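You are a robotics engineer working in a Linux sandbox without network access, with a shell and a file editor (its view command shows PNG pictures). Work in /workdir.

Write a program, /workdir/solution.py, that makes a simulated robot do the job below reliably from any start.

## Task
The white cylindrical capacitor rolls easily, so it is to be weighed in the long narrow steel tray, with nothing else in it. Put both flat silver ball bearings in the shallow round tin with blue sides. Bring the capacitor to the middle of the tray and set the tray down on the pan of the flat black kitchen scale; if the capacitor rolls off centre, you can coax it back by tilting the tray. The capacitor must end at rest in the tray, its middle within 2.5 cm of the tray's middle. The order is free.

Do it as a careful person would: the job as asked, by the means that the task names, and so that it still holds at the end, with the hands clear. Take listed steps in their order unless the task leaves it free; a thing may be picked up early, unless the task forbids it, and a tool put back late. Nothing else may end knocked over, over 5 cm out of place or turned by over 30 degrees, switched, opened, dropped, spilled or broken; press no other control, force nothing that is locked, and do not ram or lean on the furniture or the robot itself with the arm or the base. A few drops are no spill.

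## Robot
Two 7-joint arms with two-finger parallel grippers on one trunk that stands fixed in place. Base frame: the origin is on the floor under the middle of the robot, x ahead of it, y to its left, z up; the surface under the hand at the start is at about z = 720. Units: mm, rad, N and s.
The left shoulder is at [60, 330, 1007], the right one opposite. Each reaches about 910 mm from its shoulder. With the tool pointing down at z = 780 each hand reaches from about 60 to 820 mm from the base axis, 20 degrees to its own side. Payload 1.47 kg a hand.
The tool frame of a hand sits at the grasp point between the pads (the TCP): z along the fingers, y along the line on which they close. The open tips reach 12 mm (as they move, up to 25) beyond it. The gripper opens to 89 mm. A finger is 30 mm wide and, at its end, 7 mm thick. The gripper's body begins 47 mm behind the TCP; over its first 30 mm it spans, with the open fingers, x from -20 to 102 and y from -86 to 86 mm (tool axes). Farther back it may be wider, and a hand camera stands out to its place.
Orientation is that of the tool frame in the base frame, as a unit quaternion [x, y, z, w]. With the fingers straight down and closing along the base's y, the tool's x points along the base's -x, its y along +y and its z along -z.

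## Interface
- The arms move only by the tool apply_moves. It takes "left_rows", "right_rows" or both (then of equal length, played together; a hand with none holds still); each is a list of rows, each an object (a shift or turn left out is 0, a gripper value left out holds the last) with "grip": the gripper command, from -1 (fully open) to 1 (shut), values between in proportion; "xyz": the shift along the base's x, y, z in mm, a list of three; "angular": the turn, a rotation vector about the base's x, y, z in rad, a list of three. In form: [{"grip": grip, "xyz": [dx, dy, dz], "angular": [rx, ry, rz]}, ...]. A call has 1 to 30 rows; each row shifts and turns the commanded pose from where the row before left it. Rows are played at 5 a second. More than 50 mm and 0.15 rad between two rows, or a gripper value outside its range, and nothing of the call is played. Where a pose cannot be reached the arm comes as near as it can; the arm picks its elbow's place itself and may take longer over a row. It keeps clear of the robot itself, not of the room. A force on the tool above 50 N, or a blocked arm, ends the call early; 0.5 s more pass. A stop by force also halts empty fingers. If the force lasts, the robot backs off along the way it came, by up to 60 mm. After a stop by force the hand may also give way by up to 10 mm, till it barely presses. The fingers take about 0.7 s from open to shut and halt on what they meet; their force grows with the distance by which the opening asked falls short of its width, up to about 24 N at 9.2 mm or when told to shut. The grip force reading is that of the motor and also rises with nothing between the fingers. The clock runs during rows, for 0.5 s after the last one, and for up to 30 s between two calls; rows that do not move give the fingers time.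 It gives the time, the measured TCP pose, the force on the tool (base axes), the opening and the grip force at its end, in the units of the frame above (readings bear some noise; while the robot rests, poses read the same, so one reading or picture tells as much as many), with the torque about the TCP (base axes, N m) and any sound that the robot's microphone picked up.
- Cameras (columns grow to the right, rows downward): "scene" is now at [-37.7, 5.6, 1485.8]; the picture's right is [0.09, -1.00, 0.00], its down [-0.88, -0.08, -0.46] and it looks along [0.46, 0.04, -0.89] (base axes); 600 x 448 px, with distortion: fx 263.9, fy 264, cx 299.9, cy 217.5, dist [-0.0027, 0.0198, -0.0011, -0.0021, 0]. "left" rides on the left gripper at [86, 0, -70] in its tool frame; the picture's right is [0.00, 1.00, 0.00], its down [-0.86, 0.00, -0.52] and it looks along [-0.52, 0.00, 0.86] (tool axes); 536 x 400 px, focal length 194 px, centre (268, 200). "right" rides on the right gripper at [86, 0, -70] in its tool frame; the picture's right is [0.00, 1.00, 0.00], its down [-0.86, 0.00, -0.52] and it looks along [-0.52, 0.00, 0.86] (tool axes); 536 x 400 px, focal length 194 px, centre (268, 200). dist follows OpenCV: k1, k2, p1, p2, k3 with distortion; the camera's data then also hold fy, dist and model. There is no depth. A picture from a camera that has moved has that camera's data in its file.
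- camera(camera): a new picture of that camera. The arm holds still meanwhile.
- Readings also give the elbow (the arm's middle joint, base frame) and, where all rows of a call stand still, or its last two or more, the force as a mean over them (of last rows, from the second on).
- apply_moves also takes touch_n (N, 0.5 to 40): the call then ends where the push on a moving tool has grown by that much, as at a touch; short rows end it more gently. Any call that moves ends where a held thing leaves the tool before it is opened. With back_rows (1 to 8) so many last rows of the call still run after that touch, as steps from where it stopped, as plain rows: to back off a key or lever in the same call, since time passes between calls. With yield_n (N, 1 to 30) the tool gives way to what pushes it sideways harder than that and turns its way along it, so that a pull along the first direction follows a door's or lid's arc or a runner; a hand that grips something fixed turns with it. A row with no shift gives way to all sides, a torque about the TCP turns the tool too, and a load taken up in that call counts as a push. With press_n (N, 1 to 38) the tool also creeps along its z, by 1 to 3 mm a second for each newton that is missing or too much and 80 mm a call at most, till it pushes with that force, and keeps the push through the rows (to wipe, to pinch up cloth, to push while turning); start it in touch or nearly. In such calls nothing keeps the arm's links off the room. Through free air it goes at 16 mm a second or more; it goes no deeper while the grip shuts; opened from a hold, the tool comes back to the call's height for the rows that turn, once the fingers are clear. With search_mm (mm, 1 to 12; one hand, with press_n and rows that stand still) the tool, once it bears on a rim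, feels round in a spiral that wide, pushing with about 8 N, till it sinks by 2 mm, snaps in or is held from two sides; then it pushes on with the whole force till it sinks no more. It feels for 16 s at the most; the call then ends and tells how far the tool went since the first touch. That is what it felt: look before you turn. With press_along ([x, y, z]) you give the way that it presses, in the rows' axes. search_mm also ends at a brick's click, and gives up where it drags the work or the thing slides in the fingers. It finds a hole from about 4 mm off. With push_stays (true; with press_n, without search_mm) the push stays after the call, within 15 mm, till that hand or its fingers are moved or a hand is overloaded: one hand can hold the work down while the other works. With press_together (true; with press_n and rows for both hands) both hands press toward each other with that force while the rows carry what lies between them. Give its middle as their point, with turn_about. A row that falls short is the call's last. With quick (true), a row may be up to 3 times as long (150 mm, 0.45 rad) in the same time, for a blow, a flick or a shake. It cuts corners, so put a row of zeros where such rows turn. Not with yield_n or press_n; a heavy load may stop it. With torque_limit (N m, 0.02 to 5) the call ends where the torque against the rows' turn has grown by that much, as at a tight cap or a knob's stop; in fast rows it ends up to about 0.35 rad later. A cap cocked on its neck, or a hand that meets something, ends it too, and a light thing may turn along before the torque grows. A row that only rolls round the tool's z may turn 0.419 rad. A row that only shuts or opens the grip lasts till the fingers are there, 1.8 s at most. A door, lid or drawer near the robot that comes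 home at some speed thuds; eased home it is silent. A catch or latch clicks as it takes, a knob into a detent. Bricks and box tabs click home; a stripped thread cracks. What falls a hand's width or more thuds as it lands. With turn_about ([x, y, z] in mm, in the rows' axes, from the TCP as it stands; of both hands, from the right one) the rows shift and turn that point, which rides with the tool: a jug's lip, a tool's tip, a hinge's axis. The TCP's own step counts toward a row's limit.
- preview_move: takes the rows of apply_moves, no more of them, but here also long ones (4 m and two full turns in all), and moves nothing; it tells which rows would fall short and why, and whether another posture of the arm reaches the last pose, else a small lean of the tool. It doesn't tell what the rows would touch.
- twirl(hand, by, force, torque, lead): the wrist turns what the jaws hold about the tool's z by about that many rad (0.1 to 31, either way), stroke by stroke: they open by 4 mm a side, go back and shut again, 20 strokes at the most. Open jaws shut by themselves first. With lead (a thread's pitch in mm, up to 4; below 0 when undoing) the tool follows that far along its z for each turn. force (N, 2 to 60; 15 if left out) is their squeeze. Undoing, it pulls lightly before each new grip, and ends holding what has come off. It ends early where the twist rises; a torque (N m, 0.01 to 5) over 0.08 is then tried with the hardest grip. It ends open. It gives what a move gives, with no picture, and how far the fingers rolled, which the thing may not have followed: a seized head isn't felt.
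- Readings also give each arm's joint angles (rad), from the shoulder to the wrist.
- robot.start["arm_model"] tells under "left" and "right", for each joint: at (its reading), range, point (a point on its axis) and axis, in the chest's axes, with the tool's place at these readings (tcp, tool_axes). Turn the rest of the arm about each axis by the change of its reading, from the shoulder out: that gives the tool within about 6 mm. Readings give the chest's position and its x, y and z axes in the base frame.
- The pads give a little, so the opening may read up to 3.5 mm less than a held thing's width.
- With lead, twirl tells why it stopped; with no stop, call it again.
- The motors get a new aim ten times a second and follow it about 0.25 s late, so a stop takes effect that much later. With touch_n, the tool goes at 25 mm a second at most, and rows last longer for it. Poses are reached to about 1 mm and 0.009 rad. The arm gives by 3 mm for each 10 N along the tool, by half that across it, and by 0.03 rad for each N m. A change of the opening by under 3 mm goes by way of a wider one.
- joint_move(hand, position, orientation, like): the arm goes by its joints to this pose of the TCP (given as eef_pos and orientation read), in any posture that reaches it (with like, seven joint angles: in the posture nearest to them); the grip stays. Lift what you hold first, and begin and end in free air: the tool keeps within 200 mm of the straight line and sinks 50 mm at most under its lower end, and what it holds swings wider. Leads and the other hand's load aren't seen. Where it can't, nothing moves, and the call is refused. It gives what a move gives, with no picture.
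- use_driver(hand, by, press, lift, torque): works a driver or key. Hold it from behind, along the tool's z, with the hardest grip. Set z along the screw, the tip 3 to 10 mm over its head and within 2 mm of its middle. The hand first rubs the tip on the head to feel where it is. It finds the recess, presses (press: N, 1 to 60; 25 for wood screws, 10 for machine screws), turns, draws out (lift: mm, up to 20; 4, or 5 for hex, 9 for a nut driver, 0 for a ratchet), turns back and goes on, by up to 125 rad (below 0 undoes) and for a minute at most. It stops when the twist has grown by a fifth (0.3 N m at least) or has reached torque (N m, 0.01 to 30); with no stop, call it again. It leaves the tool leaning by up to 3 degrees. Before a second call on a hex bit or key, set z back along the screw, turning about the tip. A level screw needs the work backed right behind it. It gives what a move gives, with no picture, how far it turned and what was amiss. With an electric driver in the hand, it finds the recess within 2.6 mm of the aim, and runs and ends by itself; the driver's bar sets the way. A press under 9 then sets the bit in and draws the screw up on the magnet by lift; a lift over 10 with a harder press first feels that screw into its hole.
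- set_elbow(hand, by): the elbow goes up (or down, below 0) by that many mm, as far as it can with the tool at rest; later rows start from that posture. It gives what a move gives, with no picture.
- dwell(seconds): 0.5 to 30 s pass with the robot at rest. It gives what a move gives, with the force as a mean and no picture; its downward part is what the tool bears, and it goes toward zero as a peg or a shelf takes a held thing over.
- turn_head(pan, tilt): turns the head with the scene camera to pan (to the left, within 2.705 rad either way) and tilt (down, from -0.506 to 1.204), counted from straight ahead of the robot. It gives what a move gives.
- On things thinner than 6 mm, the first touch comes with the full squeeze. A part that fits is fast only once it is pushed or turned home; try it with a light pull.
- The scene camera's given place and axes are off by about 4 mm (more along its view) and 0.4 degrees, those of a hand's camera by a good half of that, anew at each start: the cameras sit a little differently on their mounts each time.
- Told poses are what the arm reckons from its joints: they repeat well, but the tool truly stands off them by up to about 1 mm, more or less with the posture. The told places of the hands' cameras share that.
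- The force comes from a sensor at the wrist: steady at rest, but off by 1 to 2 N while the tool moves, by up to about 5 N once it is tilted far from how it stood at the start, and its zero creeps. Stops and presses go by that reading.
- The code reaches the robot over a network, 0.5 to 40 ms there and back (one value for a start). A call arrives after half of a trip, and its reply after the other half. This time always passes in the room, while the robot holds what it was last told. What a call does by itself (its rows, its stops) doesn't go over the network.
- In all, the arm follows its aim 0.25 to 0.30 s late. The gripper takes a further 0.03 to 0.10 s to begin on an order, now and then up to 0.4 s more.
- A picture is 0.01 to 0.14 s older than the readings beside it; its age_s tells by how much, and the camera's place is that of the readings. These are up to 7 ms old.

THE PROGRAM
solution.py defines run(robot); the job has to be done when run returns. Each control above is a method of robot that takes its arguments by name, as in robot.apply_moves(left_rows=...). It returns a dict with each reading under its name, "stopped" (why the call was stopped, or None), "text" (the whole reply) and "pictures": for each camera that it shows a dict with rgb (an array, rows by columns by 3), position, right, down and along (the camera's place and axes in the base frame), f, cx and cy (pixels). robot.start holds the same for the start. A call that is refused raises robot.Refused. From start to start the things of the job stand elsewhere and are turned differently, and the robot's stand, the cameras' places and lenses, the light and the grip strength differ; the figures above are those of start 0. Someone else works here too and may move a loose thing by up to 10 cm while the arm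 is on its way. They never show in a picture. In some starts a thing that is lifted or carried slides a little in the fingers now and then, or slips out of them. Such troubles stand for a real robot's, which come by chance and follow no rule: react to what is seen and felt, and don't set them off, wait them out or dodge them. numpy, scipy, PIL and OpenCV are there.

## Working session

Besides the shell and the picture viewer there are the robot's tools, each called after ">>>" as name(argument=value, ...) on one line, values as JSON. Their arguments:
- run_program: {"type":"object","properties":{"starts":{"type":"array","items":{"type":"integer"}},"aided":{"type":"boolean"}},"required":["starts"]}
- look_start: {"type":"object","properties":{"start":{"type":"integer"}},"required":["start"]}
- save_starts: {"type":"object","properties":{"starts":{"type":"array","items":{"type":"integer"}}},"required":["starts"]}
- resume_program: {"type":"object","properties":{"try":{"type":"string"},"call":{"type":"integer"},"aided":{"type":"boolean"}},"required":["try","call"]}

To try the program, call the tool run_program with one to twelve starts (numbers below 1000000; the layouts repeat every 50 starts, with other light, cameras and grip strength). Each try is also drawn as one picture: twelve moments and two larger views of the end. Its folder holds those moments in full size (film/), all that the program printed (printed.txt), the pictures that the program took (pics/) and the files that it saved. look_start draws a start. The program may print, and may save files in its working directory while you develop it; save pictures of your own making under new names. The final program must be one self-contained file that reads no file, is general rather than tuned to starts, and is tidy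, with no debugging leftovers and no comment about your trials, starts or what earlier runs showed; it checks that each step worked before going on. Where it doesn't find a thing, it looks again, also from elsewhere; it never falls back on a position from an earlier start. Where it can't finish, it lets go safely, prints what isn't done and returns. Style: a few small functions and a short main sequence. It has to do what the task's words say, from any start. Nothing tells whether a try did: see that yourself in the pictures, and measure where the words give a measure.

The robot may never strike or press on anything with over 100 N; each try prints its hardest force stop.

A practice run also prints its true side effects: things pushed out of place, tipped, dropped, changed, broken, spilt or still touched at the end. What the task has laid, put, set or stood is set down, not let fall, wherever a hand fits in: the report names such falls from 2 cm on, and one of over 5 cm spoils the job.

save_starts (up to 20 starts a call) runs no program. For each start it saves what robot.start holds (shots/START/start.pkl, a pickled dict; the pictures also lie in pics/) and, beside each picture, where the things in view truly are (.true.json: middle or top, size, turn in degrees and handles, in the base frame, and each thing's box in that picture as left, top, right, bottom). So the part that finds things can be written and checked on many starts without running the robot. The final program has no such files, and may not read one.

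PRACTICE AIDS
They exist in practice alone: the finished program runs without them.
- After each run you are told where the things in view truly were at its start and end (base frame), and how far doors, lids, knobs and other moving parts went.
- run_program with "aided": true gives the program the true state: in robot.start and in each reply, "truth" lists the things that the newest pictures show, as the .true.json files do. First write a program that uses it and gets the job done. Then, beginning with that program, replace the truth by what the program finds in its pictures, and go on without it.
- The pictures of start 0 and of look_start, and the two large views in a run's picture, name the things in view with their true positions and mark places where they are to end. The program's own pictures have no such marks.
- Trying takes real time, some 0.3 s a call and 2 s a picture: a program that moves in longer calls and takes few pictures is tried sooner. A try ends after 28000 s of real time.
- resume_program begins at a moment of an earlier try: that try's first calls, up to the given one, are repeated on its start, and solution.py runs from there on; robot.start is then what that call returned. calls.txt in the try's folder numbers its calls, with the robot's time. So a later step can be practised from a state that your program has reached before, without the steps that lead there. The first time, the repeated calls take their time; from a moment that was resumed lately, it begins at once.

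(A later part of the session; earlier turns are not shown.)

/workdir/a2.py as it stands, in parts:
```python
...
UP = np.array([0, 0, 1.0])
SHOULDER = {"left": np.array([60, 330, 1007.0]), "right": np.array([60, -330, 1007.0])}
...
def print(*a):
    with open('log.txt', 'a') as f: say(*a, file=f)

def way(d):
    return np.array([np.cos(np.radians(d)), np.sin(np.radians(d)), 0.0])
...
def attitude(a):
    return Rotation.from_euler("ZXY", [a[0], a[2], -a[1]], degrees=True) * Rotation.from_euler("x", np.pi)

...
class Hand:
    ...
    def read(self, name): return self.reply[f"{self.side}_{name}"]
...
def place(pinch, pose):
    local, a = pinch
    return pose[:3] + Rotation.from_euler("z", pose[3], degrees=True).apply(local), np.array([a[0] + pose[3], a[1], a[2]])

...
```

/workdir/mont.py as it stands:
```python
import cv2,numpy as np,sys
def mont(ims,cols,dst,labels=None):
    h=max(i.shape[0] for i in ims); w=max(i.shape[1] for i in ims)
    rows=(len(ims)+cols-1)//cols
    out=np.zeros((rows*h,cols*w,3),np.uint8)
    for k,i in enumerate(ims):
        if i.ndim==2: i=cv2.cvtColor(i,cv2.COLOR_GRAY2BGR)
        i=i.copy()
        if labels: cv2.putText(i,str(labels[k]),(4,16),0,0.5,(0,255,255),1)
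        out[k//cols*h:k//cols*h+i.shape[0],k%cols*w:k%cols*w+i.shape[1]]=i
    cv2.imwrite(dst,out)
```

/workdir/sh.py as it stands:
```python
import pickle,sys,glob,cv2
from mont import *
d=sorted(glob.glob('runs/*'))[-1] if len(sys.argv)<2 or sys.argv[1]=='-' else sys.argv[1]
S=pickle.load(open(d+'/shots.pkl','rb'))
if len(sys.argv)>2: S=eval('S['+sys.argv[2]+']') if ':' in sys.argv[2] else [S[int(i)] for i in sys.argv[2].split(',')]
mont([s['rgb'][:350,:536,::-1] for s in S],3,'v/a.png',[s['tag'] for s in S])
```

```bash
cd /workdir; cat > /tmp/r.py <<'E'
import sys; sys.path.insert(0,'/workdir')
from a2 import *
class H(Hand):
    def __init__(s,side): s.side=side
L,R=H('left'),H('right')
def dist(hand,tip,a):
    z = attitude(a).apply([0, 0, 1]); v = tip - 272 * z - SHOULDER[hand.side]
    return np.hypot(np.linalg.norm(np.cross(v, z)) - 76, v @ z)
for pan in [(702,-220),(702,-270),(752,-170),(752,-220),(752,-270)]:
  for yaw in (90,100,110,120):
    out=[]
    for roll in (0,3,6):
        best=None
        for lean in range(0,41,1):
            a=(-180,lean,roll); c=np.interp(lean,[0,15,25,32],[15,12,8,5])
            pinch=(np.array([112,44,3.5])-c*way(a[0])+attitude(a).apply([15,0,0]),a)
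            t,A=place(pinch,np.array([*pan,738,yaw]))
            if max(dist(L,t+dz*UP,A) for dz in (0,50))<636: best=lean;break
        out.append(best)
    for lean in range(0,41,1):
        a=(-90,lean,0); c=np.interp(lean,[0,15,25,32],[15,12,8,5])
        pinch=(np.array([-129,-10,3.5])-c*way(a[0])+attitude(a).apply([15,0,0]),a)
        t,A=place(pinch,np.array([*pan,738,yaw]))
        if max(dist(R,t+dz*UP,A) for dz in (0,50))<636: break
    print(pan,yaw,'left lean for roll 0,3,6',out,'right',lean)
E
python3 /tmp/r.py
```

```text
(no output)
```

```bash
cd /workdir; cat log.txt | head -30; rm log.txt
```

```text
(702, -220) 90 left lean for roll 0,3,6 [13, 8, 4] right 0
(702, -220) 100 left lean for roll 0,3,6 [7, 4, 1] right 0
(702, -220) 110 left lean for roll 0,3,6 [5, 3, 1] right 0
(702, -220) 120 left lean for roll 0,3,6 [4, 3, 2] right 2
(702, -270) 90 left lean for roll 0,3,6 [25, 20, 15] right 0
(702, -270) 100 left lean for roll 0,3,6 [16, 14, 11] right 0
(702, -270) 110 left lean for roll 0,3,6 [13, 11, 10] right 0
(702, -270) 120 left lean for roll 0,3,6 [12, 11, 10] right 2
(752, -170) 90 left lean for roll 0,3,6 [22, 16, 10] right 0
(752, -170) 100 left lean for roll 0,3,6 [12, 8, 5] right 4
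(752, -170) 110 left lean for roll 0,3,6 [8, 6, 3] right 9
(752, -170) 120 left lean for roll 0,3,6 [6, 5, 3] right 15
(752, -220) 90 left lean for roll 0,3,6 [37, 29, 22] right 0
(752, -220) 100 left lean for roll 0,3,6 [21, 18, 14] right 4
(752, -220) 110 left lean for roll 0,3,6 [16, 13, 11] right 9
(752, -220) 120 left lean for roll 0,3,6 [13, 12, 11] right 15
(752, -270) 90 left lean for roll 0,3,6 [None, None, 40] right 0
(752, -270) 100 left lean for roll 0,3,6 [33, 29, 25] right 4
(752, -270) 110 left lean for roll 0,3,6 [25, 23, 20] right 10
(752, -270) 120 left lean for roll 0,3,6 [22, 21, 19] right 16
```

```bash
cd /workdir; python3 - <<'E'
import pickle
S=pickle.load(open('runs/012_start22/shots.pkl','rb'))
print([(i,s['tag']) for i,s in enumerate(S)])
E
python3 sh.py runs/012_start22 0,1,2,3,4,5,9,11,14
```

```text
[(0, 'survey scale'), (1, 'scale view'), (2, 'survey'), (3, 'survey2'), (4, 'tin view'), (5, 'tray view'), (6, 'over tray'), (7, 'slid'), (8, 'tray view'), (9, 'over bearing'), (10, 'held'), (11, 'over tin'), (12, 'down'), (13, 'released'), (14, 'before nudge'), (15, 'pushed'), (16, 'tin view'), (17, 'tin view'), (18, 'tray view'), (19, 'over bearing'), (20, 'held'), (21, 'over tin'), (22, 'down'), (23, 'released'), (24, 'before nudge'), (25, 'pushed'), (26, 'tin view'), (27, 'tin view'), (28, 'tray view'), (29, 'over tray'), (30, 'slid'), (31, 'tray view'), (32, 'over cap'), (33, 'caged'), (34, 'cap held'), (35, 'cap placed'), (36, 'tray view'), (37, 'over tray'), (38, 'over tray'), (39, 'tray up'), (40, 'tray over'), (41, 'tray over'), (42, 'tray down'), (43, 'let go'), (44, 'on scale'), (45, 'final')]
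```

View /workdir/v/a.png

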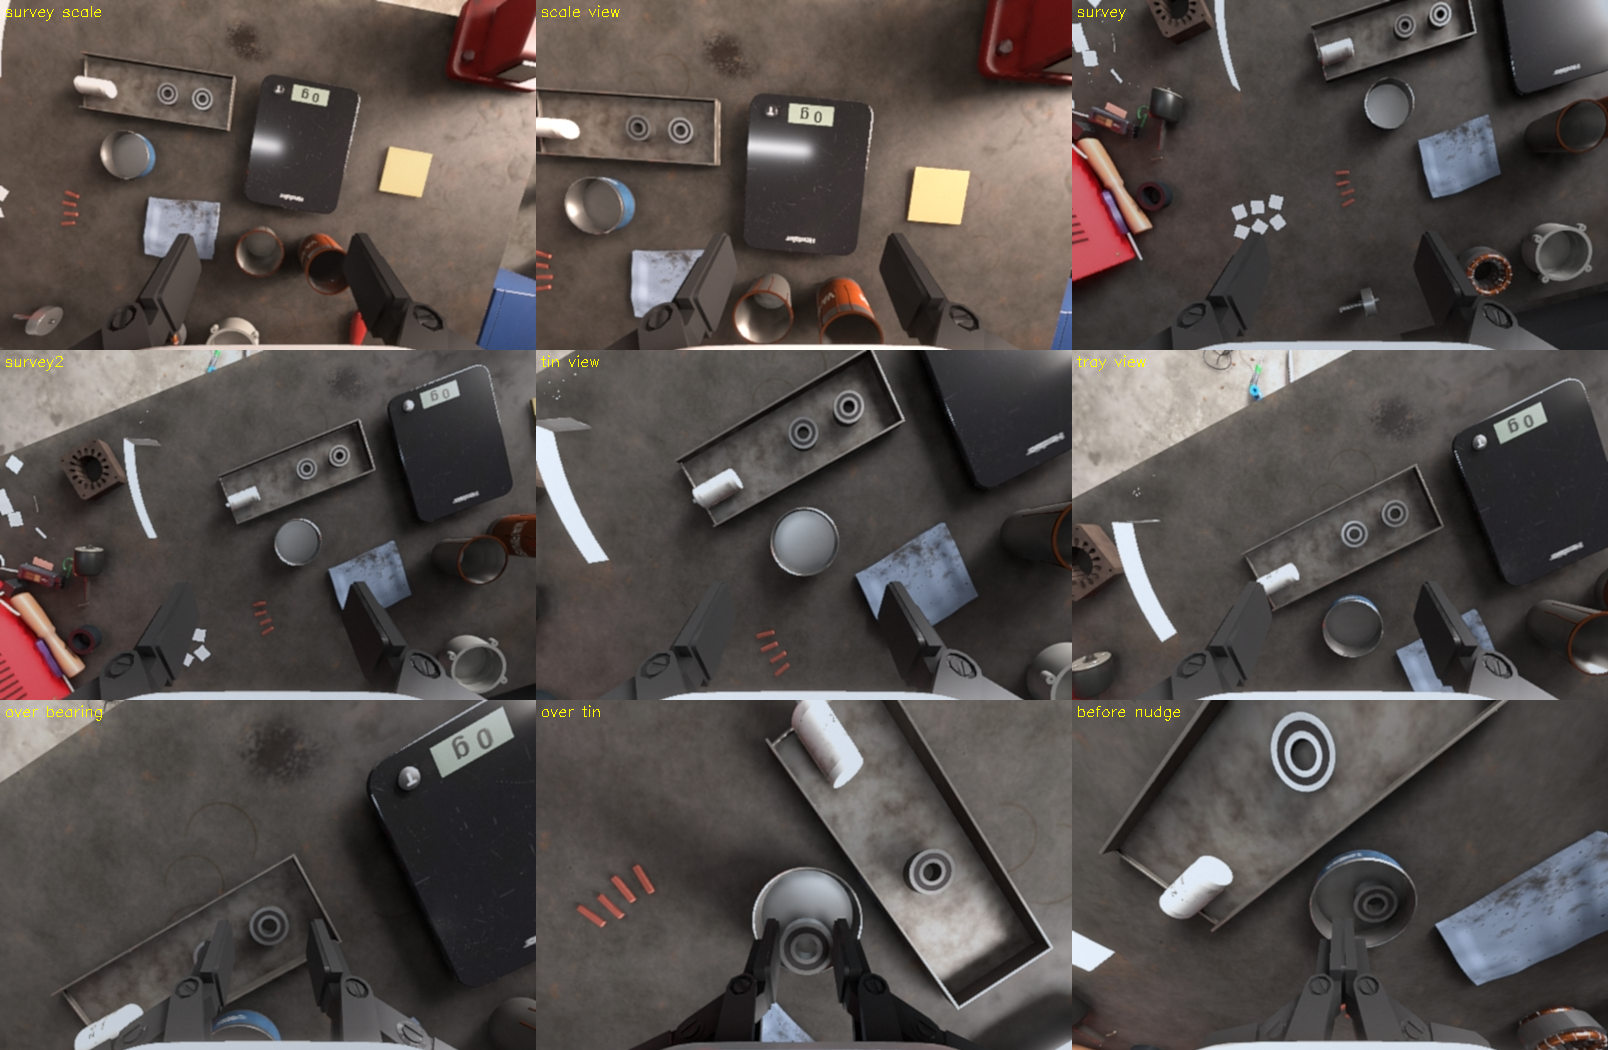

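```bash
cd /workdir; cat > data.py <<'E'
import pickle,glob,numpy as np
NAMES = {"shallow liner tin": "tin", "new fan capacitor": "cap", "steel iron tray": "tray", "kitchen scale pan": "pan"}
def load(pat='runs/01[12]_*',tags=None):
    for d in sorted(glob.glob(pat)):
        try: S=pickle.load(open(d+'/shots.pkl','rb'))
        except Exception: continue
        for i,s in enumerate(S):
            if tags and s['tag'] not in tags: continue
            T={'b':[]}
            for t in s.get('truth') or []:
                if t['name']=='ball bearing': T['b'].append(np.array(t['centre']+[t['tilt']]))
                elif t['name'] in NAMES and ('centre' in t or t['name'].endswith('pan')):
                    T[NAMES[t['name']]]=np.array(t.get('centre',t.get('top'))+[t['yaw'],t.get('tilt',0)])
            s['T']=T; s['id']=f"{d[5:]}:{i}"
            yield s
def get(id):
    d,i=id.split(':')
    return list(load('runs/'+d))[int(i)]
E
cat > p1.py <<'E'
import cv2, numpy as np
def way(d): return np.array([np.cos(np.radians(d)), np.sin(np.radians(d)), 0.0])
def wrap(d, period=360): return (d + period / 2) % period - period / 2
def gap(a, b): return np.hypot(a[0] - b[0], a[1] - b[1])

def clear_of_gripper(pic):
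    mask = np.ones(pic["rgb"].shape[:2], np.uint8)
    mask[338:] = 0
    half = pic["opening"] / 2
    depth = np.interp(half, [15, 23, 34, 45], [25, 24, 20, 13])
    for side in (1, -1):
        corners = np.array([(x - 86, side * y, z + 70) for x in (-16, 17) for y, z in
                            ((half - 1, depth + 1), (half + 10, depth + 1), (half - 1, -25), (half + 30, -35), (8, -47), (60, -47))])
        seen = corners @ np.array([[0, 1, 0], [-0.856, 0, -0.517], [-0.517, 0, 0.856]]).T
        pixels = pic["f"] * seen[:, :2] / seen[:, 2:] + [pic["cx"], pic["cy"]]
        cv2.fillConvexPoly(mask, cv2.convexHull(pixels.astype(np.int32)), 0)
    return mask

def top_view(pic, centre, half, res=1.0):
    """The level square at `centre` seen from straight above: columns along x, rows along y."""
    lens = np.array([[pic["f"], 0, pic["cx"]], [0, pic["f"], pic["cy"]], [0, 0, 1]])
    corner = np.array(centre[:3]) - [half, half, 0] - pic["position"]
    warp = lens @ np.array([pic["right"], pic["down"], pic["along"]]) @ np.c_[[res, 0, 0], [0, res, 0], corner]
    size = (int(2 * half / res) + 1,) * 2
    rgb = cv2.warpPerspective(pic["rgb"].astype(np.float32), warp, size, flags=cv2.WARP_INVERSE_MAP | cv2.INTER_CUBIC, borderMode=cv2.BORDER_REPLICATE)
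    seen = cv2.warpPerspective(clear_of_gripper(pic), warp, size, flags=cv2.WARP_INVERSE_MAP | cv2.INTER_NEAREST)
    return rgb, seen
E
python3 - <<'E'
from data import *; from p1 import *; from mont import *
S=list(load('runs/012_start22'))
print({k:(v if np.size(v)<5 else np.shape(v)) for k,v in S[0].items() if k not in('truth','T')})
ims=[]
for i in (5,9,14):
    s=S[i]; m=clear_of_gripper(s); im=s['rgb'][...,::-1].copy(); im[m==0,2]=160; ims.append(im[150:])
mont(ims,3,'v/m.png')
ims=[]
A=list(load('runs/012_*',['tray view']))
for s in A[::7][:6]:
    t=s['T']['tray']; rgb,seen=top_view(s,[t[0],t[1],734],150,0.56); ims.append(np.clip(rgb[...,::-1]*1.3,0,255).astype(np.uint8)[:, 110:-110].transpose(1,0,2))
m=cv2.imread('v/m.png'); mont(ims,3,'v/a.png'); a=cv2.imread('v/a.png'); cv2.imwrite('v/a.png',np.vstack([m,a[:,:1608]]))
E
```

```text
{'position': array([ 656.6, -224.3, 1081.5]), 'right': array([ 0.1777, -0.9841, -0.0015]), 'down': array([-0.9783, -0.1768,  0.1085]), 'along': array([-0.107 , -0.0178, -0.9941]), 'f': 194.3, 'cx': 268.0, 'cy': 200.0, 'age_s': 0.038, 'rgb': (400, 536, 3), 'tag': 'survey scale', 'cam': 'right', 'tip': array([ 620.00952395, -230.29819722,  959.88269028]), 'angles': array([10., 25.,  0.]), 'opening': 88.7, 'tcp': [609.7, -232.6, 982.4], 'quat': [0.973, 0.087, 0.214, -0.019], 'id': '012_start22:0'}
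```

View /workdir/v/a.png

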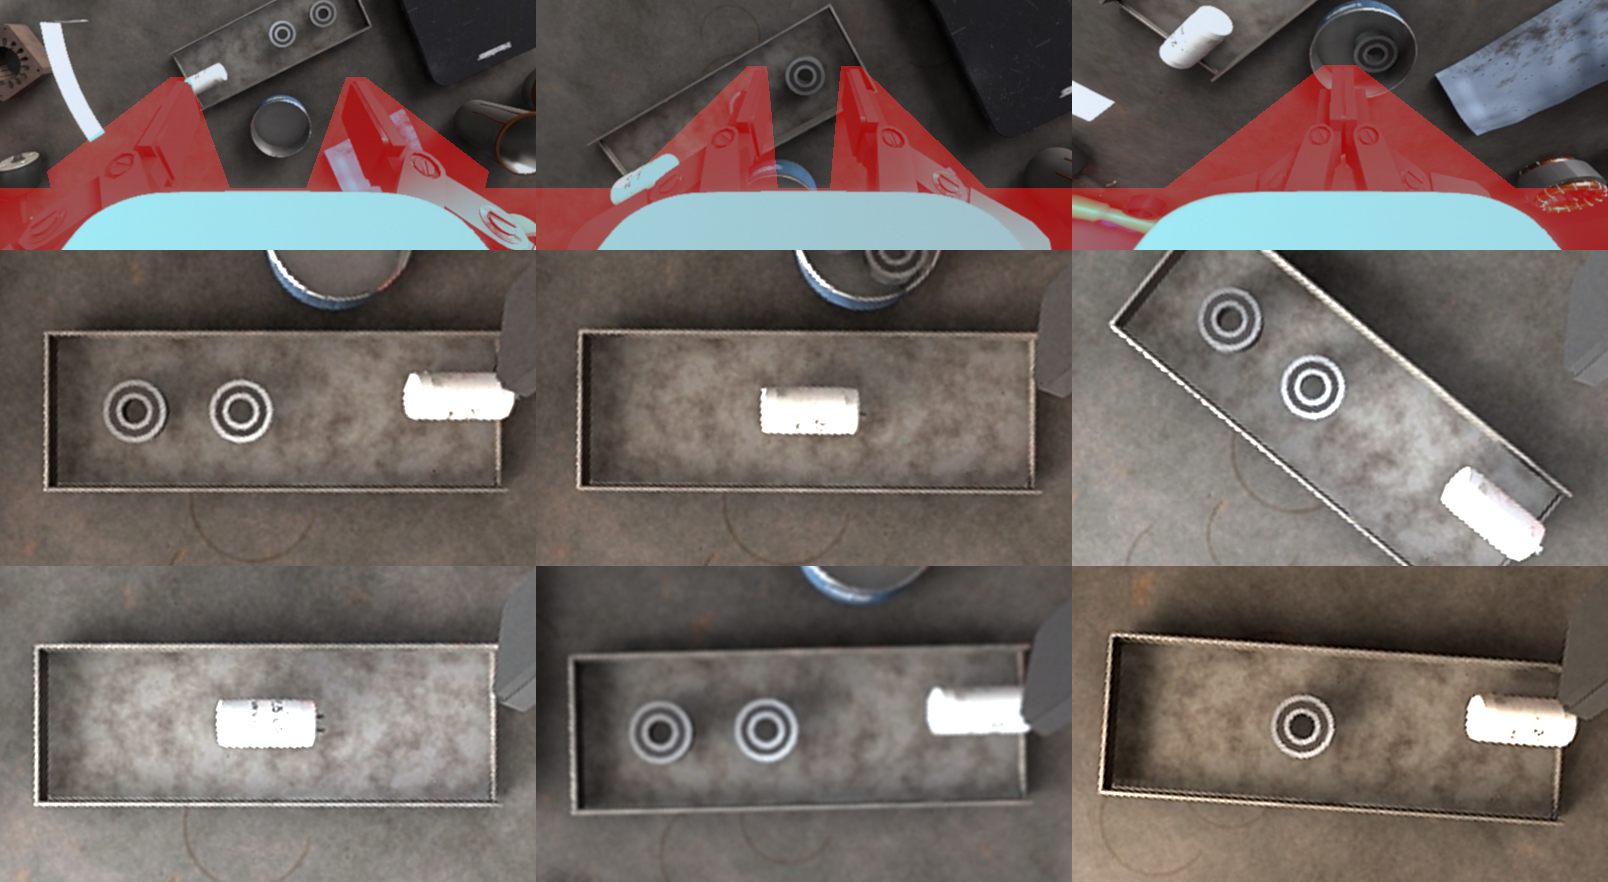

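```bash
cd /workdir; cat > p1.py <<'E'
import cv2, numpy as np
from collections import namedtuple
TABLE, PAN = 720.0, 738.0
def way(d): return np.array([np.cos(np.radians(d)), np.sin(np.radians(d)), 0.0])
def wrap(d, period=360): return (d + period / 2) % period - period / 2
def gap(a, b): return np.hypot(a[0] - b[0], a[1] - b[1])
def at(p, z): return np.array([p[0], p[1], z], float)

def top_view(pic, centre, half, res):
    """The level square round `centre` as seen from straight above, and which of it is in sight."""
    rows, cols = np.indices(pic["rgb"].shape[:2])
    aside, finger = np.abs(cols - pic["cx"]), 0.8 * pic["opening"]
    hidden = (rows > 338) | (rows > 212) & (aside > finger - 8) & (aside < finger + 0.65 * (rows - 182))
    lens = np.array([[pic["f"], 0, pic["cx"]], [0, pic["f"], pic["cy"]], [0, 0, 1]])
    plane = np.c_[[res, 0, 0], [0, res, 0], centre - [half * res, half * res, 0] - pic["position"]]
    warp, size = lens @ np.array([pic["right"], pic["down"], pic["along"]]) @ plane, (2 * half + 1,) * 2
    rgb = cv2.warpPerspective(pic["rgb"].astype(np.float32), warp, size, flags=cv2.WARP_INVERSE_MAP | cv2.INTER_LINEAR, borderMode=cv2.BORDER_REPLICATE)
    return rgb, cv2.warpPerspective(np.uint8(~hidden), warp, size, flags=cv2.WARP_INVERSE_MAP | cv2.INTER_NEAREST)

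def line(d, width=1.0): return np.exp(-(d / width) ** 2 / 2)
def box(u, v, a, b, r=0):
    return np.clip(0.5 + r - np.hypot(np.maximum(abs(u) - a + r, 0), np.maximum(abs(v) - b + r, 0)), 0, 1)

Shape = namedtuple("Shape", "size grain contrast period layers")
TRAY = Shape(145, 2.5, 0.06, 360, {14: lambda u, v: line(abs(v) - 44) * (abs(u) < 130) + line(u + 129) * (abs(v) < 44),
                                 4: lambda u, v: line(u - 129) * (abs(v) < 43)})
TIN = Shape(47, 2.5, 0.06, 0, {22: lambda u, v: line(np.hypot(u, v) - 39)})
BEARING = Shape(22, 2.5, 0.08, 0, {13: lambda u, v: line(np.hypot(u, v) - 16, 1.3) + line(np.hypot(u, v) - 9, 1.3)})
CAP = Shape(45, 7, 0.3, 180, {14.5: lambda u, v: box(u, v, 26, 12.5, 1)})
SCALE = Shape(155, 5, 0.1, 360, {18: lambda u, v: box(u - 96, v, 14, 31, 1) - 0.5 * box(u - 18, v, 110, 85, 20)})

def relief(image, grain):
    return cv2.GaussianBlur(image, (0, 0), 0.6) - cv2.GaussianBlur(image, (0, 0), grain)

def match(pic, shape, near, reach, yaws, res):
    half, steps = int(shape.size / res), int(reach / res)
    y, x = np.mgrid[-half:half + 1, -half:half + 1] * res
    score, weight = np.zeros((len(yaws), 2 * steps + 1, 2 * steps + 1), np.float32), np.zeros((len(yaws), 1, 1), np.float32)
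    for height, paint in shape.layers.items():
        rgb, seen = top_view(pic, at(near, near[2] + height), half + steps, res)
        image = seen * np.tanh(relief(np.log(rgb.mean(2) + 15), shape.grain / res) / shape.contrast)
        for i, (c, s, _) in enumerate(map(way, yaws)):
            pattern = relief(np.float32(paint(c * x + s * y, c * y - s * x)), shape.grain / res)
            score[i] += cv2.matchTemplate(image, pattern, cv2.TM_CCORR)
            weight[i] += np.abs(pattern).sum()
    return score / weight

def peaks(score, near, yaws, res, apart, count):
    best, found = score.max(0), []
    for _ in range(count):
        row, col = np.unravel_index(best.argmax(), best.shape)
        x, y = near[:2] + res * (np.array([col, row]) - len(best) // 2)
        found.append((float(best[row, col]), np.array([x, y, near[2], yaws[score[:, row, col].argmax()]])))
        cv2.circle(best, (int(col), int(row)), int(apart / res), -1, -1)
    return found

def find(pic, shape, near, reach, count=1):
    res = 1.5 if shape.size > 100 else 1.0
    step = 2 if shape is TRAY else 5 if shape is SCALE else 10
    yaws = np.arange(0, shape.period or 1, step)
    found = []
    for _, pose in peaks(match(pic, shape, near, reach, yaws, res), near, yaws, res, 25, count):
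        fine = pose[3] + np.linspace(-step, step, 9 if shape.period else 1) * 0.8
        found += peaks(match(pic, shape, pose, 4, fine, 0.5), pose, fine, 0.5, 1, 1)
    return sorted(found, key=lambda f: -f[0])
E
cat > ev.py <<'E'
import sys,time,importlib
from data import *
import p1; from p1 import *
from collections import defaultdict
def visible(s,p):
    d=np.array(p[:3])-s['position']; z=d@s['along']
    u=s['f']*(d@s['right'])/z; v=s['f']*(d@s['down'])/z
    return z>0 and abs(u)<255 and -190<v<135
def ev(name,shape,tags,pat='runs/01[12]_*',reach=150,stride=1,show=True,count=2):
    R=defaultdict(list); t0=time.time(); n=0
    for s in list(load(pat,tags))[::stride]:
        T=s['T']; ts=T['b'] if name=='b' else [T[name]] if name in T else []
        ts=[t for t in ts if visible(s,t)]
        if not ts: continue
        base=720 if name=='pan' or ts[0][2]<740 or name=='b' else 738
        near=at(ts[0][:2]+np.random.uniform(-10,10,2),base); n+=1
        F=find(s,shape,near,reach,count+len(ts)-1)
        false=max([sc for sc,p in F if min(gap(p,t) for t in (T['b'] if name=='b' else ts))>12],default=0)
        for t in ts:
            sc,p=min(F,key=lambda f:gap(f[1],t))
            yaw=t[3]-90 if name=='pan' else t[3]
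            e=(p-t[:4])[:2]
            if gap(p,t)>12: sc=0; e=e*np.nan
            R[s['tag']].append((sc,false,*e,wrap(p[3]-yaw,shape.period) if shape.period and sc else 0,s['id']))
    for tag,r in R.items():
        a=np.array([x[:5] for x in r],float); w=min(r,key=lambda x:x[0]-x[1]); e=np.hypot(a[:,2],a[:,3])
        print(f"{name:4} {tag:13} n={len(r):3} score {a[:,0].min():.2f}/{np.median(a[:,0]):.2f} false {np.median(a[:,1]):.2f}/{a[:,1].max():.2f} err mean {np.nanmean(a[:,2:4],0).round(1)} rms {np.sqrt(np.nanmean(e**2)):.1f} max {np.nanmax(e):.1f} yaw {abs(a[:,4]).max():.1f} worst {w[5]} {w[0]:.2f}/{w[1]:.2f}")
    print('  time each',round((time.time()-t0)/max(n,1),2))
    return R
E
cat > /tmp/t.py <<'E'
from ev import *
ev('tin',TIN,['survey scale','survey','survey2','tin view','tray view','over tin','before nudge'],reach=250)
ev('b',BEARING,['survey','survey2','tin view','tray view','over bearing'],reach=250)
ev('cap',CAP,['survey2','tray view','over cap','on scale','final','cap placed'],reach=150,stride=2)
ev('tray',TRAY,['survey2','tray view','over tray','on scale','over cap'],reach=120,stride=3)
ev('pan',SCALE,['survey scale','scale view','on scale'],reach=150,stride=2)
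E
PYTHONPATH=. python3 /tmp/t.py
```

```text
Traceback (most recent call last):
  File "/tmp/t.py", line 1, in <module>
    from ev import *
  File "/workdir/ev.py", line 3, in <module>
    import p1; from p1 import *
    ^^^^^^^^^
  File "/workdir/p1.py", line 1, in <module>
    import cv2, numpy as np
ModuleNotFoundError: No module named 'cv2'
```

```bash
cd /workdir; echo $PYTHONPATH; cp /tmp/t.py t.py; python3 t.py
```

```text
tin  survey scale  n= 13 score 0.25/0.39 false 0.16/0.19 err mean [ 1.6 -1.1] rms 4.0 max 11.1 yaw 0.0 worst 012_start7:0 0.25/0.18
tin  survey        n= 13 score 0.28/0.35 false 0.20/0.26 err mean [2.7 0.4] rms 3.7 max 7.1 yaw 0.0 worst 012_start26:2 0.31/0.26
tin  survey2       n= 13 score 0.20/0.36 false 0.14/0.16 err mean [2.7 0. ] rms 4.1 max 6.0 yaw 0.0 worst 012_start26:3 0.20/0.14
tin  tin view      n= 74 score 0.00/0.23 false 0.20/0.28 err mean [ 2.3 -0.1] rms 4.0 max 6.5 yaw 0.0 worst 012_start26:4 0.00/0.28
tin  tray view     n= 54 score 0.21/0.30 false 0.15/0.18 err mean [ 2.  -0.1] rms 3.7 max 5.8 yaw 0.0 worst 012_start3:35 0.21/0.16
tin  over tin      n= 26 score 0.16/0.30 false 0.13/0.22 err mean [ 0.6 -0.5] rms 4.1 max 6.9 yaw 0.0 worst 012_start8:18 0.24/0.22
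tin  before nudge  n= 26 score 0.21/0.32 false 0.24/0.31 err mean [ 3.5 -2. ] rms 4.5 max 6.6 yaw 0.0 worst 012_start3:11 0.24/0.29
  time each 0.04
b    survey        n= 24 score 0.73/0.82 false 0.19/0.21 err mean [2.1 0.4] rms 3.5 max 6.7 yaw 0.0 worst 012_start2:2 0.75/0.19
b    survey2       n= 26 score 0.70/0.87 false 0.19/0.25 err mean [2.3 0.4] rms 3.4 max 4.8 yaw 0.0 worst 012_start2:3 0.70/0.22
b    tray view     n=125 score 0.53/0.84 false 0.18/0.22 err mean [0.5 0.7] rms 3.2 max 5.4 yaw 0.0 worst 012_start7:15 0.66/0.18
b    over bearing  n= 44 score 0.00/0.75 false 0.17/0.20 err mean [ 1.5 -0.1] rms 2.9 max 5.0 yaw 0.0 worst 012_start16:6 0.00/0.20
b    tin view      n=124 score 0.63/0.74 false 0.18/0.29 err mean [1.4 0.2] rms 2.8 max 5.4 yaw 0.0 worst 012_start8:14 0.68/0.28
  time each 0.03
cap  survey2       n= 11 score 0.00/0.40 false 0.36/0.48 err mean [ 2.8 -0.2] rms 4.3 max 7.2 yaw 1.0 worst 012_start6:3 0.00/0.48
cap  tray view     n= 36 score 0.00/0.29 false 0.43/0.59 err mean [ 1.8 -1. ] rms 3.6 max 7.1 yaw 2.0 worst 012_start13:28 0.00/0.59
cap  cap placed    n= 10 score 0.38/0.42 false 0.38/0.39 err mean [ 1.7 -3.5] rms 4.5 max 6.7 yaw 2.0 worst 012_start3:32 0.38/0.39
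cap  on scale      n=  7 score 0.42/0.48 false 0.55/0.57 err mean [ 0.5 -0.7] rms 2.2 max 3.4 yaw 1.0 worst 012_start4:41 0.42/0.55
cap  over cap      n=  3 score 0.38/0.41 false 0.30/0.32 err mean [ 1. -5.] rms 5.3 max 6.5 yaw 0.0 worst 012_start26:29 0.41/0.32
cap  final         n=  2 score 0.45/0.46 false 0.58/0.58 err mean [2.6 0.8] rms 3.1 max 3.9 yaw 2.0 worst 012_start22:45 0.45/0.58
  time each 0.11
tray survey2       n=  3 score 0.68/0.69 false 0.51/0.51 err mean [ 3.  -1.4] rms 3.9 max 4.9 yaw 179.8 worst 012_start4:3 0.68/0.51
tray tray view     n= 26 score 0.55/0.64 false 0.49/0.52 err mean [ 1.9 -1. ] rms 4.3 max 7.8 yaw 180.0 worst 012_start16:25 0.55/0.48
tray over cap      n=  6 score 0.30/0.32 false 0.30/0.33 err mean [ 0.4 -1.6] rms 5.4 max 9.6 yaw 180.0 worst 012_start7:26 0.30/0.30
tray over tray     n= 15 score 0.00/0.46 false 0.38/0.50 err mean [ 1.2 -0.3] rms 2.8 max 4.7 yaw 179.8 worst 012_start26:26 0.00/0.37
tray on scale      n=  2 score 0.49/0.54 false 0.38/0.41 err mean [-0.1 -1. ] rms 3.9 max 4.8 yaw 180.0 worst 012_start2:41 0.49/0.36
  time each 2.2
pan  survey scale  n=  7 score 0.00/0.27 false 0.23/0.31 err mean [7.7 4.6] rms 9.2 max 11.1 yaw 2.0 worst 012_start6:0 0.00/0.31
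pan  on scale      n=  5 score 0.00/0.17 false 0.20/0.21 err mean [7.  7.1] rms 10.0 max 10.9 yaw 3.0 worst 012_start6:38 0.00/0.21
pan  scale view    n=  6 score 0.26/0.27 false 0.23/0.27 err mean [8.1 3.5] rms 9.5 max 11.9 yaw 1.0 worst 012_start22:1 0.30/0.27
  time each 0.89
```

```bash
cd /workdir; cat > t.py <<'E'
from ev import *
from scipy.optimize import least_squares
from scipy.spatial.transform import Rotation as Ro
import glob
for d in sorted(glob.glob('runs/01[12]_*')):
    obs=[]
    for s in load(d):
        if s['cam']!='left' or s['tag'] in('held','over tin','down','released','pushed'): continue
        for t in s['T']['b']:
            if not visible(s,t) or t[2]>730 or t[3]>1: continue
            base=720+t[2]-727
            sc,p=find(s,BEARING,at(t,base),10)[0]
            if sc<0.6: continue
            M=np.array([s['right'],s['down'],s['along']])
            obs.append((M,s['position'],M@(at(p,base+13)-s['position']),at(t,base+13)))
    def res(x):
        out=[]
        for M,c,ray,t in obs:
            r=M.T@Ro.from_rotvec(x[3:6]/200).apply(ray); o=c+M.T@x[:3]
            out.append((o+r*(t[2]-o[2])/r[2]-t)[:2])
        return np.ravel(out)
    r=least_squares(res,np.zeros(6),loss='soft_l1')
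    print(d[5:],len(obs),'rms before',np.sqrt(2*np.mean(res(np.zeros(6))**2)).round(1),'after',np.sqrt(2*np.mean(r.fun**2)).round(2),'shift',r.x[:3].round(1),'deg',np.degrees(r.x[3:]/200).round(2))
E
python3 t.py
```

```text
011_start5 35 rms before 4.0 after 0.7 shift [ 1.3  2.3 -1.3] deg [-0.21  0.1  -0.32]
012_start1 54 rms before 3.4 after 0.85 shift [ 1.2 -1.1  0.4] deg [-0.15  0.51 -0.16]
012_start13 36 rms before 3.7 after 0.64 shift [ 2.2  1.3 -0.2] deg [-0.15  0.19 -0.23]
012_start16 55 rms before 1.8 after 0.6 shift [-0.5  0.5  2.7] deg [0.   0.12 0.01]
012_start2 20 rms before 1.5 after 0.56 shift [-1.1  1.2  2.9] deg [0.15 0.36 0.22]
012_start22 48 rms before 2.9 after 0.64 shift [-0.3  0.8 -2.3] deg [-0.44 -0.08  0.21]
012_start26 37 rms before 3.1 after 0.47 shift [1.2 1.  1.3] deg [-0.32 -0.4   0.02]
012_start3 56 rms before 2.4 after 0.64 shift [ 1.6 -2.7  0. ] deg [-0.17 -0.08  0.21]
012_start4 35 rms before 4.0 after 0.62 shift [-2.3  2.6 -0.3] deg [-0.15  0.06  0.  ]
012_start6 19 rms before 4.4 after 0.37 shift [-0.9  3.9  2.7] deg [0.05 0.43 0.11]
012_start7 36 rms before 2.9 after 0.86 shift [ 1.8 -0.2  4.7] deg [0.13 0.21 0.13]
012_start8 21 rms before 2.6 after 1.0 shift [-3.3  1.7  1.3] deg [-0.09  0.88 -0.21]
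012_start9 22 rms before 1.4 after 0.96 shift [-1.7  2.1  0.1] deg [ 0.42  0.34 -0.09]
```

```bash
cd /workdir; cat > t.py <<'E'
from ev import *
from mont import *
ims=[];lab=[]
A=[s for s in load('runs/012_*',['survey scale','survey2','tin view','tray view','before nudge']) if 'tin' in s['T'] and visible(s,s['T']['tin'])]
for s in A[::8][:20]:
    rgb,seen=top_view(s,at(s['T']['tin'],742),80,0.7); ims.append(np.clip(rgb[...,::-1]*1.3,0,255).astype(np.uint8)); lab.append(s['tag'])
mont(ims,10,'v/m.png',lab); ims=[];lab=[]
A=[s for s in load('runs/012_*',['survey scale','scale view','survey2'])]
for s in A[::4][:10]:
    rgb,seen=top_view(s,at(s['T']['pan'],738),160,1); im=np.clip(rgb[...,::-1]*1.3,0,255).astype(np.uint8); cv2.drawMarker(im,(160,160),(0,0,255)); ims.append(im); lab.append(s['tag'])
mont(ims,5,'v/a.png',lab); cv2.imwrite('v/a.png',np.vstack([cv2.imread('v/m.png')[:,:1605],cv2.imread('v/a.png')]))
E
python3 t.py
```

```text
(no output)
```

View /workdir/v/a.png

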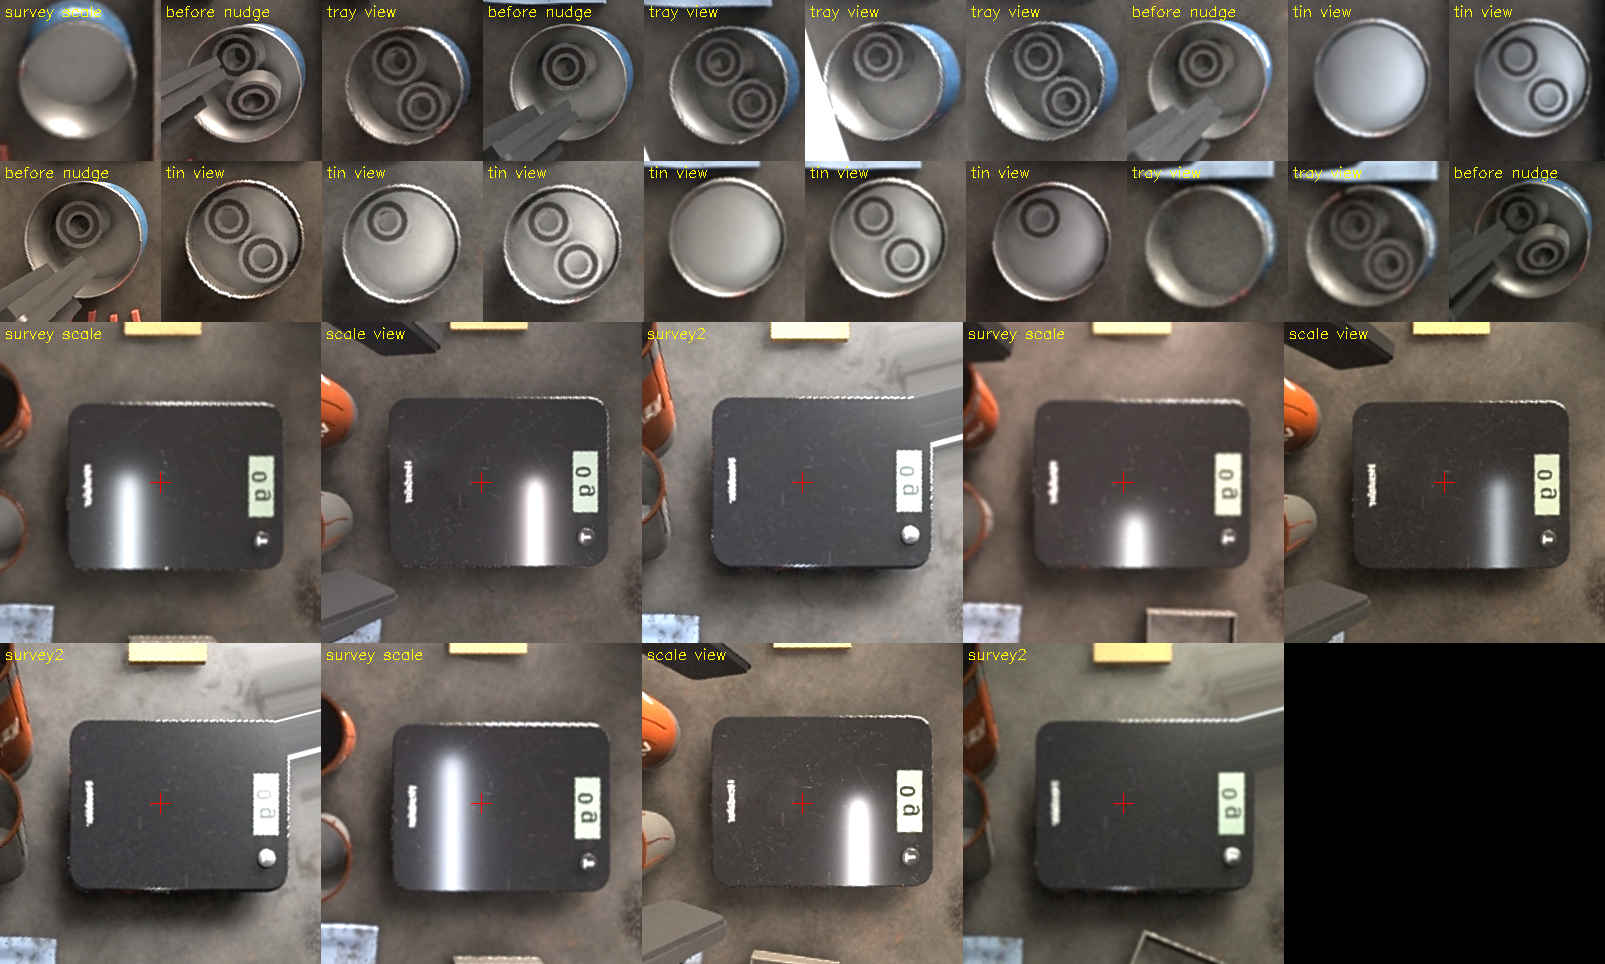

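```bash
cd /workdir; cat > t.py <<'E'
from ev import *
from scipy.optimize import least_squares
from scipy.spatial.transform import Rotation as Ro
import glob,pickle,os
# true mount errors, fitted against the truth, for checking the detectors alone
CAL=pickle.load(open('cal.pkl','rb')) if os.path.exists('cal.pkl') else {}
for d in sorted(glob.glob('runs/01[1-9]_*')):
  for cam in('left','right'):
    if (d[5:],cam) in CAL: continue
    obs=[]
    for s in load(d):
        if s['cam']!=cam or s['tag'] in('held','over tin','down','released','pushed'): continue
        for t in s['T']['b']:
            if not visible(s,t) or t[2]>730 or t[3]>1: continue
            base=720+t[2]-727
            sc,p=find(s,BEARING,at(t,base),10)[0]
            if sc<0.6: continue
            M=np.array([s['right'],s['down'],s['along']])
            obs.append((M,s['position'],M@(at(p,base+13)-s['position']),at(t,base+13)))
    def res(x):
        out=[]
        for M,c,ray,t in obs:
            r=M.T@Ro.from_rotvec(x[3:6]/200).apply(ray); o=c+M.T@x[:3]
            out.append((o+r*(t[2]-o[2])/r[2]-t)[:2])
        return np.r_[np.ravel(out),x*[.25,.25,.25,.5,.5,.5]]
    CAL[d[5:],cam]=least_squares(res,np.zeros(6),loss='soft_l1').x
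pickle.dump(CAL,open('cal.pkl','wb'))
E
python3 t.py; cat >> data.py <<'E'
def calibrated(s):
    from scipy.spatial.transform import Rotation as Ro
    x=pickle.load(open('cal.pkl','rb'))[s['id'].split(':')[0],s['cam']]
    M=np.array([s['right'],s['down'],s['along']]); s=dict(s)
    s['position']=s['position']+M.T@x[:3]
    s['right'],s['down'],s['along']=(M.T@Ro.from_rotvec(x[3:]/200).as_matrix()).T
    return s
E
sed -i 's/        T=s\[.T.\]; ts=/        s=calibrated(s); T=s["T"]; ts=/' ev.py
cat > t.py <<'E'
from ev import *
A=[calibrated(s) for s in load('runs/012_*',['survey','survey2','tin view','tray view','before nudge','over tin']) if 'tin' in s['T'] and visible(s,s['T']['tin'])][::3]
for h in (20,22,24):
  for r in (39,39.5,40,40.5,41):
    sh=Shape(47,2.5,0.06,0,{h: lambda u,v: line(np.hypot(u,v)-r)})
    F=[find(s,sh,at(s['T']['tin'],720),8)[0] for s in A]; e=np.array([gap(f[1],s['T']['tin']) for f,s in zip(F,A)])
    print(h,r,np.percentile([f[0] for f in F],[0,10,50]).round(2),np.percentile(e,[50,90,100]).round(1))
E
python3 t.py
```

```text
20 39 [0.12 0.15 0.26] [2.5 4.  6. ]
20 39.5 [0.12 0.22 0.35] [1.1 2.5 5.7]
20 40 [0.21 0.31 0.49] [1.  1.6 3.5]
20 40.5 [0.21 0.37 0.62] [1.  1.7 3.2]
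20 41 [0.2  0.35 0.6 ] [1.  1.9 2.9]
22 39 [0.1  0.21 0.32] [1.8 2.9 3.9]
22 39.5 [0.22 0.32 0.45] [1.1 1.8 3.2]
22 40 [0.21 0.37 0.6 ] [0.7 1.4 2.8]
22 40.5 [0.19 0.33 0.63] [0.7 1.7 3.5]
22 41 [0.17 0.26 0.5 ] [0.7 1.6 3.5]
24 39 [0.22 0.25 0.42] [2.1 2.9 3.9]
24 39.5 [0.2  0.36 0.56] [1.5 2.4 3.5]
24 40 [0.19 0.32 0.63] [1.4 2.5 3.5]
24 40.5 [0.17 0.25 0.56] [1.1 2.4 3.5]
24 41 [0.15 0.21 0.36] [1.1 2.5 4. ]
```

```bash
cd /workdir; python3 - <<'E'
s=open('p1.py').read()
s=s.replace("np.hypot(u, v) - 39)","np.hypot(u, v) - 40.2)")
a=s.index("CAP = Shape"); b=s.index("def relief")
s=s[:a]+'''SCALE = Shape(155, 4, 0.1, 360, {18: lambda u, v: box(u - 104, v, 12.5, 31, 1) + box(u + 72, v, 3, 22, 1) + box(u - 106, v - 55, 7, 7, 7) - 0.3 * box(u - 18, v, 109, 85, 18)})
CAP = Shape(0, 0, 0, 180, {})

'''+s[b:]
s=s.replace("def find(pic, shape, near, reach, count=1):\n","def find(pic, shape, near, reach, count=1):\n    if shape is CAP: return white_rods(pic, near, reach)\n")
s+='''
def white_rods(pic, near, reach):
    rgb, seen = top_view(pic, at(near, near[2] + 14.5), int(reach + 40), 1.0)
    white, found = cv2.medianBlur(rgb.min(2), 5) * seen, []
    for level in np.geomspace(60, 245, 14):
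        blobs = cv2.morphologyEx(np.uint8(white > level), cv2.MORPH_OPEN, cv2.getStructuringElement(cv2.MORPH_ELLIPSE, (9, 9)))
        for outline in cv2.findContours(blobs, cv2.RETR_LIST, cv2.CHAIN_APPROX_SIMPLE)[0]:
            middle, (a, b), turn = cv2.minAreaRect(outline)
            if 42 < max(a, b) < 75 and 18 < min(a, b) < 38 and cv2.contourArea(outline) > 0.75 * a * b:
                found.append((min(a, b), np.r_[near[:2] + middle - len(white) // 2, near[2], turn + 90 * (b > a)], max(a, b)))
    out = []
    while found:
        same = [f for f in found if gap(f[1], found[0][1]) < 12]
        found = [f for f in found if gap(f[1], found[0][1]) >= 12]
        out.append((len(same) / 10, same[len(same) // 3][1]))
    return sorted(out, key=lambda f: -f[0]) or [(0, np.zeros(4))]
'''
open('p1.py','w').write(s)
E
cat > t.py <<'E'
from ev import *
ev('tin',TIN,['survey scale','survey','survey2','tin view','tray view','over tin','before nudge'],reach=400,count=3)
ev('cap',CAP,['survey2','tin view','tray view','over cap','on scale','final','cap placed','let go'],reach=300)
ev('pan',SCALE,['survey scale','scale view','on scale','survey2'],reach=200,stride=2)
E
python3 t.py
```

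```text
tin  survey scale  n= 13 score 0.41/0.53 false 0.30/0.39 err mean [ 0.7 -0.2] rms 1.6 max 3.7 yaw 0.0 worst 012_start1:0 0.47/0.38
tin  survey        n= 13 score 0.46/0.57 false 0.41/0.50 err mean [0.7 0.1] rms 1.1 max 2.2 yaw 0.0 worst 012_start16:2 0.57/0.50
tin  survey2       n= 13 score 0.46/0.56 false 0.35/0.42 err mean [ 0.9 -0. ] rms 1.3 max 2.3 yaw 0.0 worst 012_start7:3 0.47/0.35
tin  tin view      n= 74 score 0.62/0.73 false 0.22/0.31 err mean [ 0.5 -0.2] rms 0.9 max 1.8 yaw 0.0 worst 012_start2:14 0.66/0.30
tin  tray view     n= 55 score 0.28/0.60 false 0.23/0.26 err mean [ 0.1 -0.1] rms 0.8 max 2.1 yaw 0.0 worst 012_start4:15 0.30/0.24
tin  over tin      n= 26 score 0.19/0.33 false 0.13/0.21 err mean [ 0.5 -0.3] rms 1.6 max 4.3 yaw 0.0 worst 012_start9:18 0.19/0.12
tin  before nudge  n= 26 score 0.30/0.43 false 0.19/0.30 err mean [ 0.5 -0.4] rms 1.0 max 1.9 yaw 0.0 worst 012_start9:21 0.30/0.19
  time each 0.06
cap  survey2       n= 13 score 0.30/0.50 false 0.00/0.40 err mean [2.1 0.3] rms 2.8 max 4.8 yaw 5.0 worst 011_start5:3 0.70/0.40
cap  tin view      n= 62 score 0.00/0.30 false 0.10/0.40 err mean [3.6 0.2] rms 4.2 max 6.4 yaw 7.4 worst 012_start3:34 0.00/0.30
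cap  tray view     n= 81 score 0.00/0.30 false 0.00/0.60 err mean [ 1.7 -0.4] rms 2.2 max 4.0 yaw 3.8 worst 012_start26:33 0.40/0.60
cap  over cap      n= 13 score 0.20/0.40 false 0.00/0.40 err mean [2.3 2.3] rms 3.7 max 5.9 yaw 6.7 worst 012_start22:32 0.50/0.40
cap  cap placed    n= 13 score 0.20/0.50 false 0.00/0.60 err mean [1.4 2.1] rms 2.8 max 4.1 yaw 3.6 worst 012_start26:32 0.50/0.60
cap  let go        n=  9 score 0.00/0.00 false 0.40/0.80 err mean [ 2.  -6.3] rms 8.5 max 12.0 yaw 0.0 worst 012_start2:40 0.00/0.80
cap  on scale      n=  9 score 0.40/0.50 false 0.50/0.70 err mean [ 1.5 -0.4] rms 1.9 max 2.8 yaw 1.6 worst 012_start22:44 0.40/0.70
cap  final         n=  9 score 0.50/0.50 false 0.60/0.70 err mean [ 1.7 -0.6] rms 2.1 max 3.1 yaw 1.5 worst 012_start22:45 0.50/0.70
  time each 0.06
pan  survey scale  n=  7 score 0.34/0.41 false 0.22/0.28 err mean [-0.4  4.2] rms 4.5 max 7.5 yaw 2.0 worst 011_start5:0 0.38/0.28
pan  survey2       n=  7 score 0.37/0.42 false 0.22/0.24 err mean [0.  2.1] rms 2.6 max 3.8 yaw 1.0 worst 012_start2:3 0.37/0.22
pan  scale view    n=  6 score 0.44/0.46 false 0.22/0.24 err mean [0.  1.4] rms 1.7 max 2.4 yaw 0.0 worst 012_start6:1 0.44/0.22
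pan  on scale      n=  4 score 0.44/0.44 false 0.19/0.23 err mean [-0.1  0.4] rms 0.7 max 1.1 yaw 0.0 worst 012_start6:38 0.44/0.23
  time each 0.87
```

```bash
cd /workdir; cat > t.py <<'E'
from ev import *
from mont import *
ims=[];lab=[];fi=[];fl=[]
for s in load('runs/01[12]_*',['survey2','tray view','over cap','on scale','final','cap placed','let go']):
    if 'cap' not in s['T'] or not visible(s,s['T']['cap']): continue
    s=calibrated(s); t=s['T']['cap']; base=720 if t[2]<740 else 738
    F=find(s,CAP,at(t,base),300); sc,p=min(F,key=lambda f:gap(f[1],t))
    if gap(p,t)>4.5 or sc<0.25:
        rgb,seen=top_view(s,at(t,base+14.5),80,0.7); im=np.clip(rgb[...,::-1],0,255).astype(np.uint8); im[seen==0,0]//=2; ims.append(im); lab.append(f"{s['tag'][:8]} {sc if gap(p,t)<12 else 0:.1f} {min(99,gap(p,t)):.0f}")
    for sc,p in F:
        if gap(p,t)>15 and sc>0.15:
            rgb,seen=top_view(s,at(p,base+14.5),80,0.7); fi.append(np.clip(rgb[...,::-1],0,255).astype(np.uint8)); fl.append(f"{sc:.1f} {p[:2].round()}")
print(len(ims),len(fi))
k=max(1,len(ims)//30+1); j=len(fi)//10+1
mont(ims[::k]+[0*ims[0]]*(-len(ims[::k])%10)+fi[::j],10,'v/a.png',lab[::k]+['']*(-len(ims[::k])%10)+fl[::j])
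E
python3 t.py
```

```text
53 70
```

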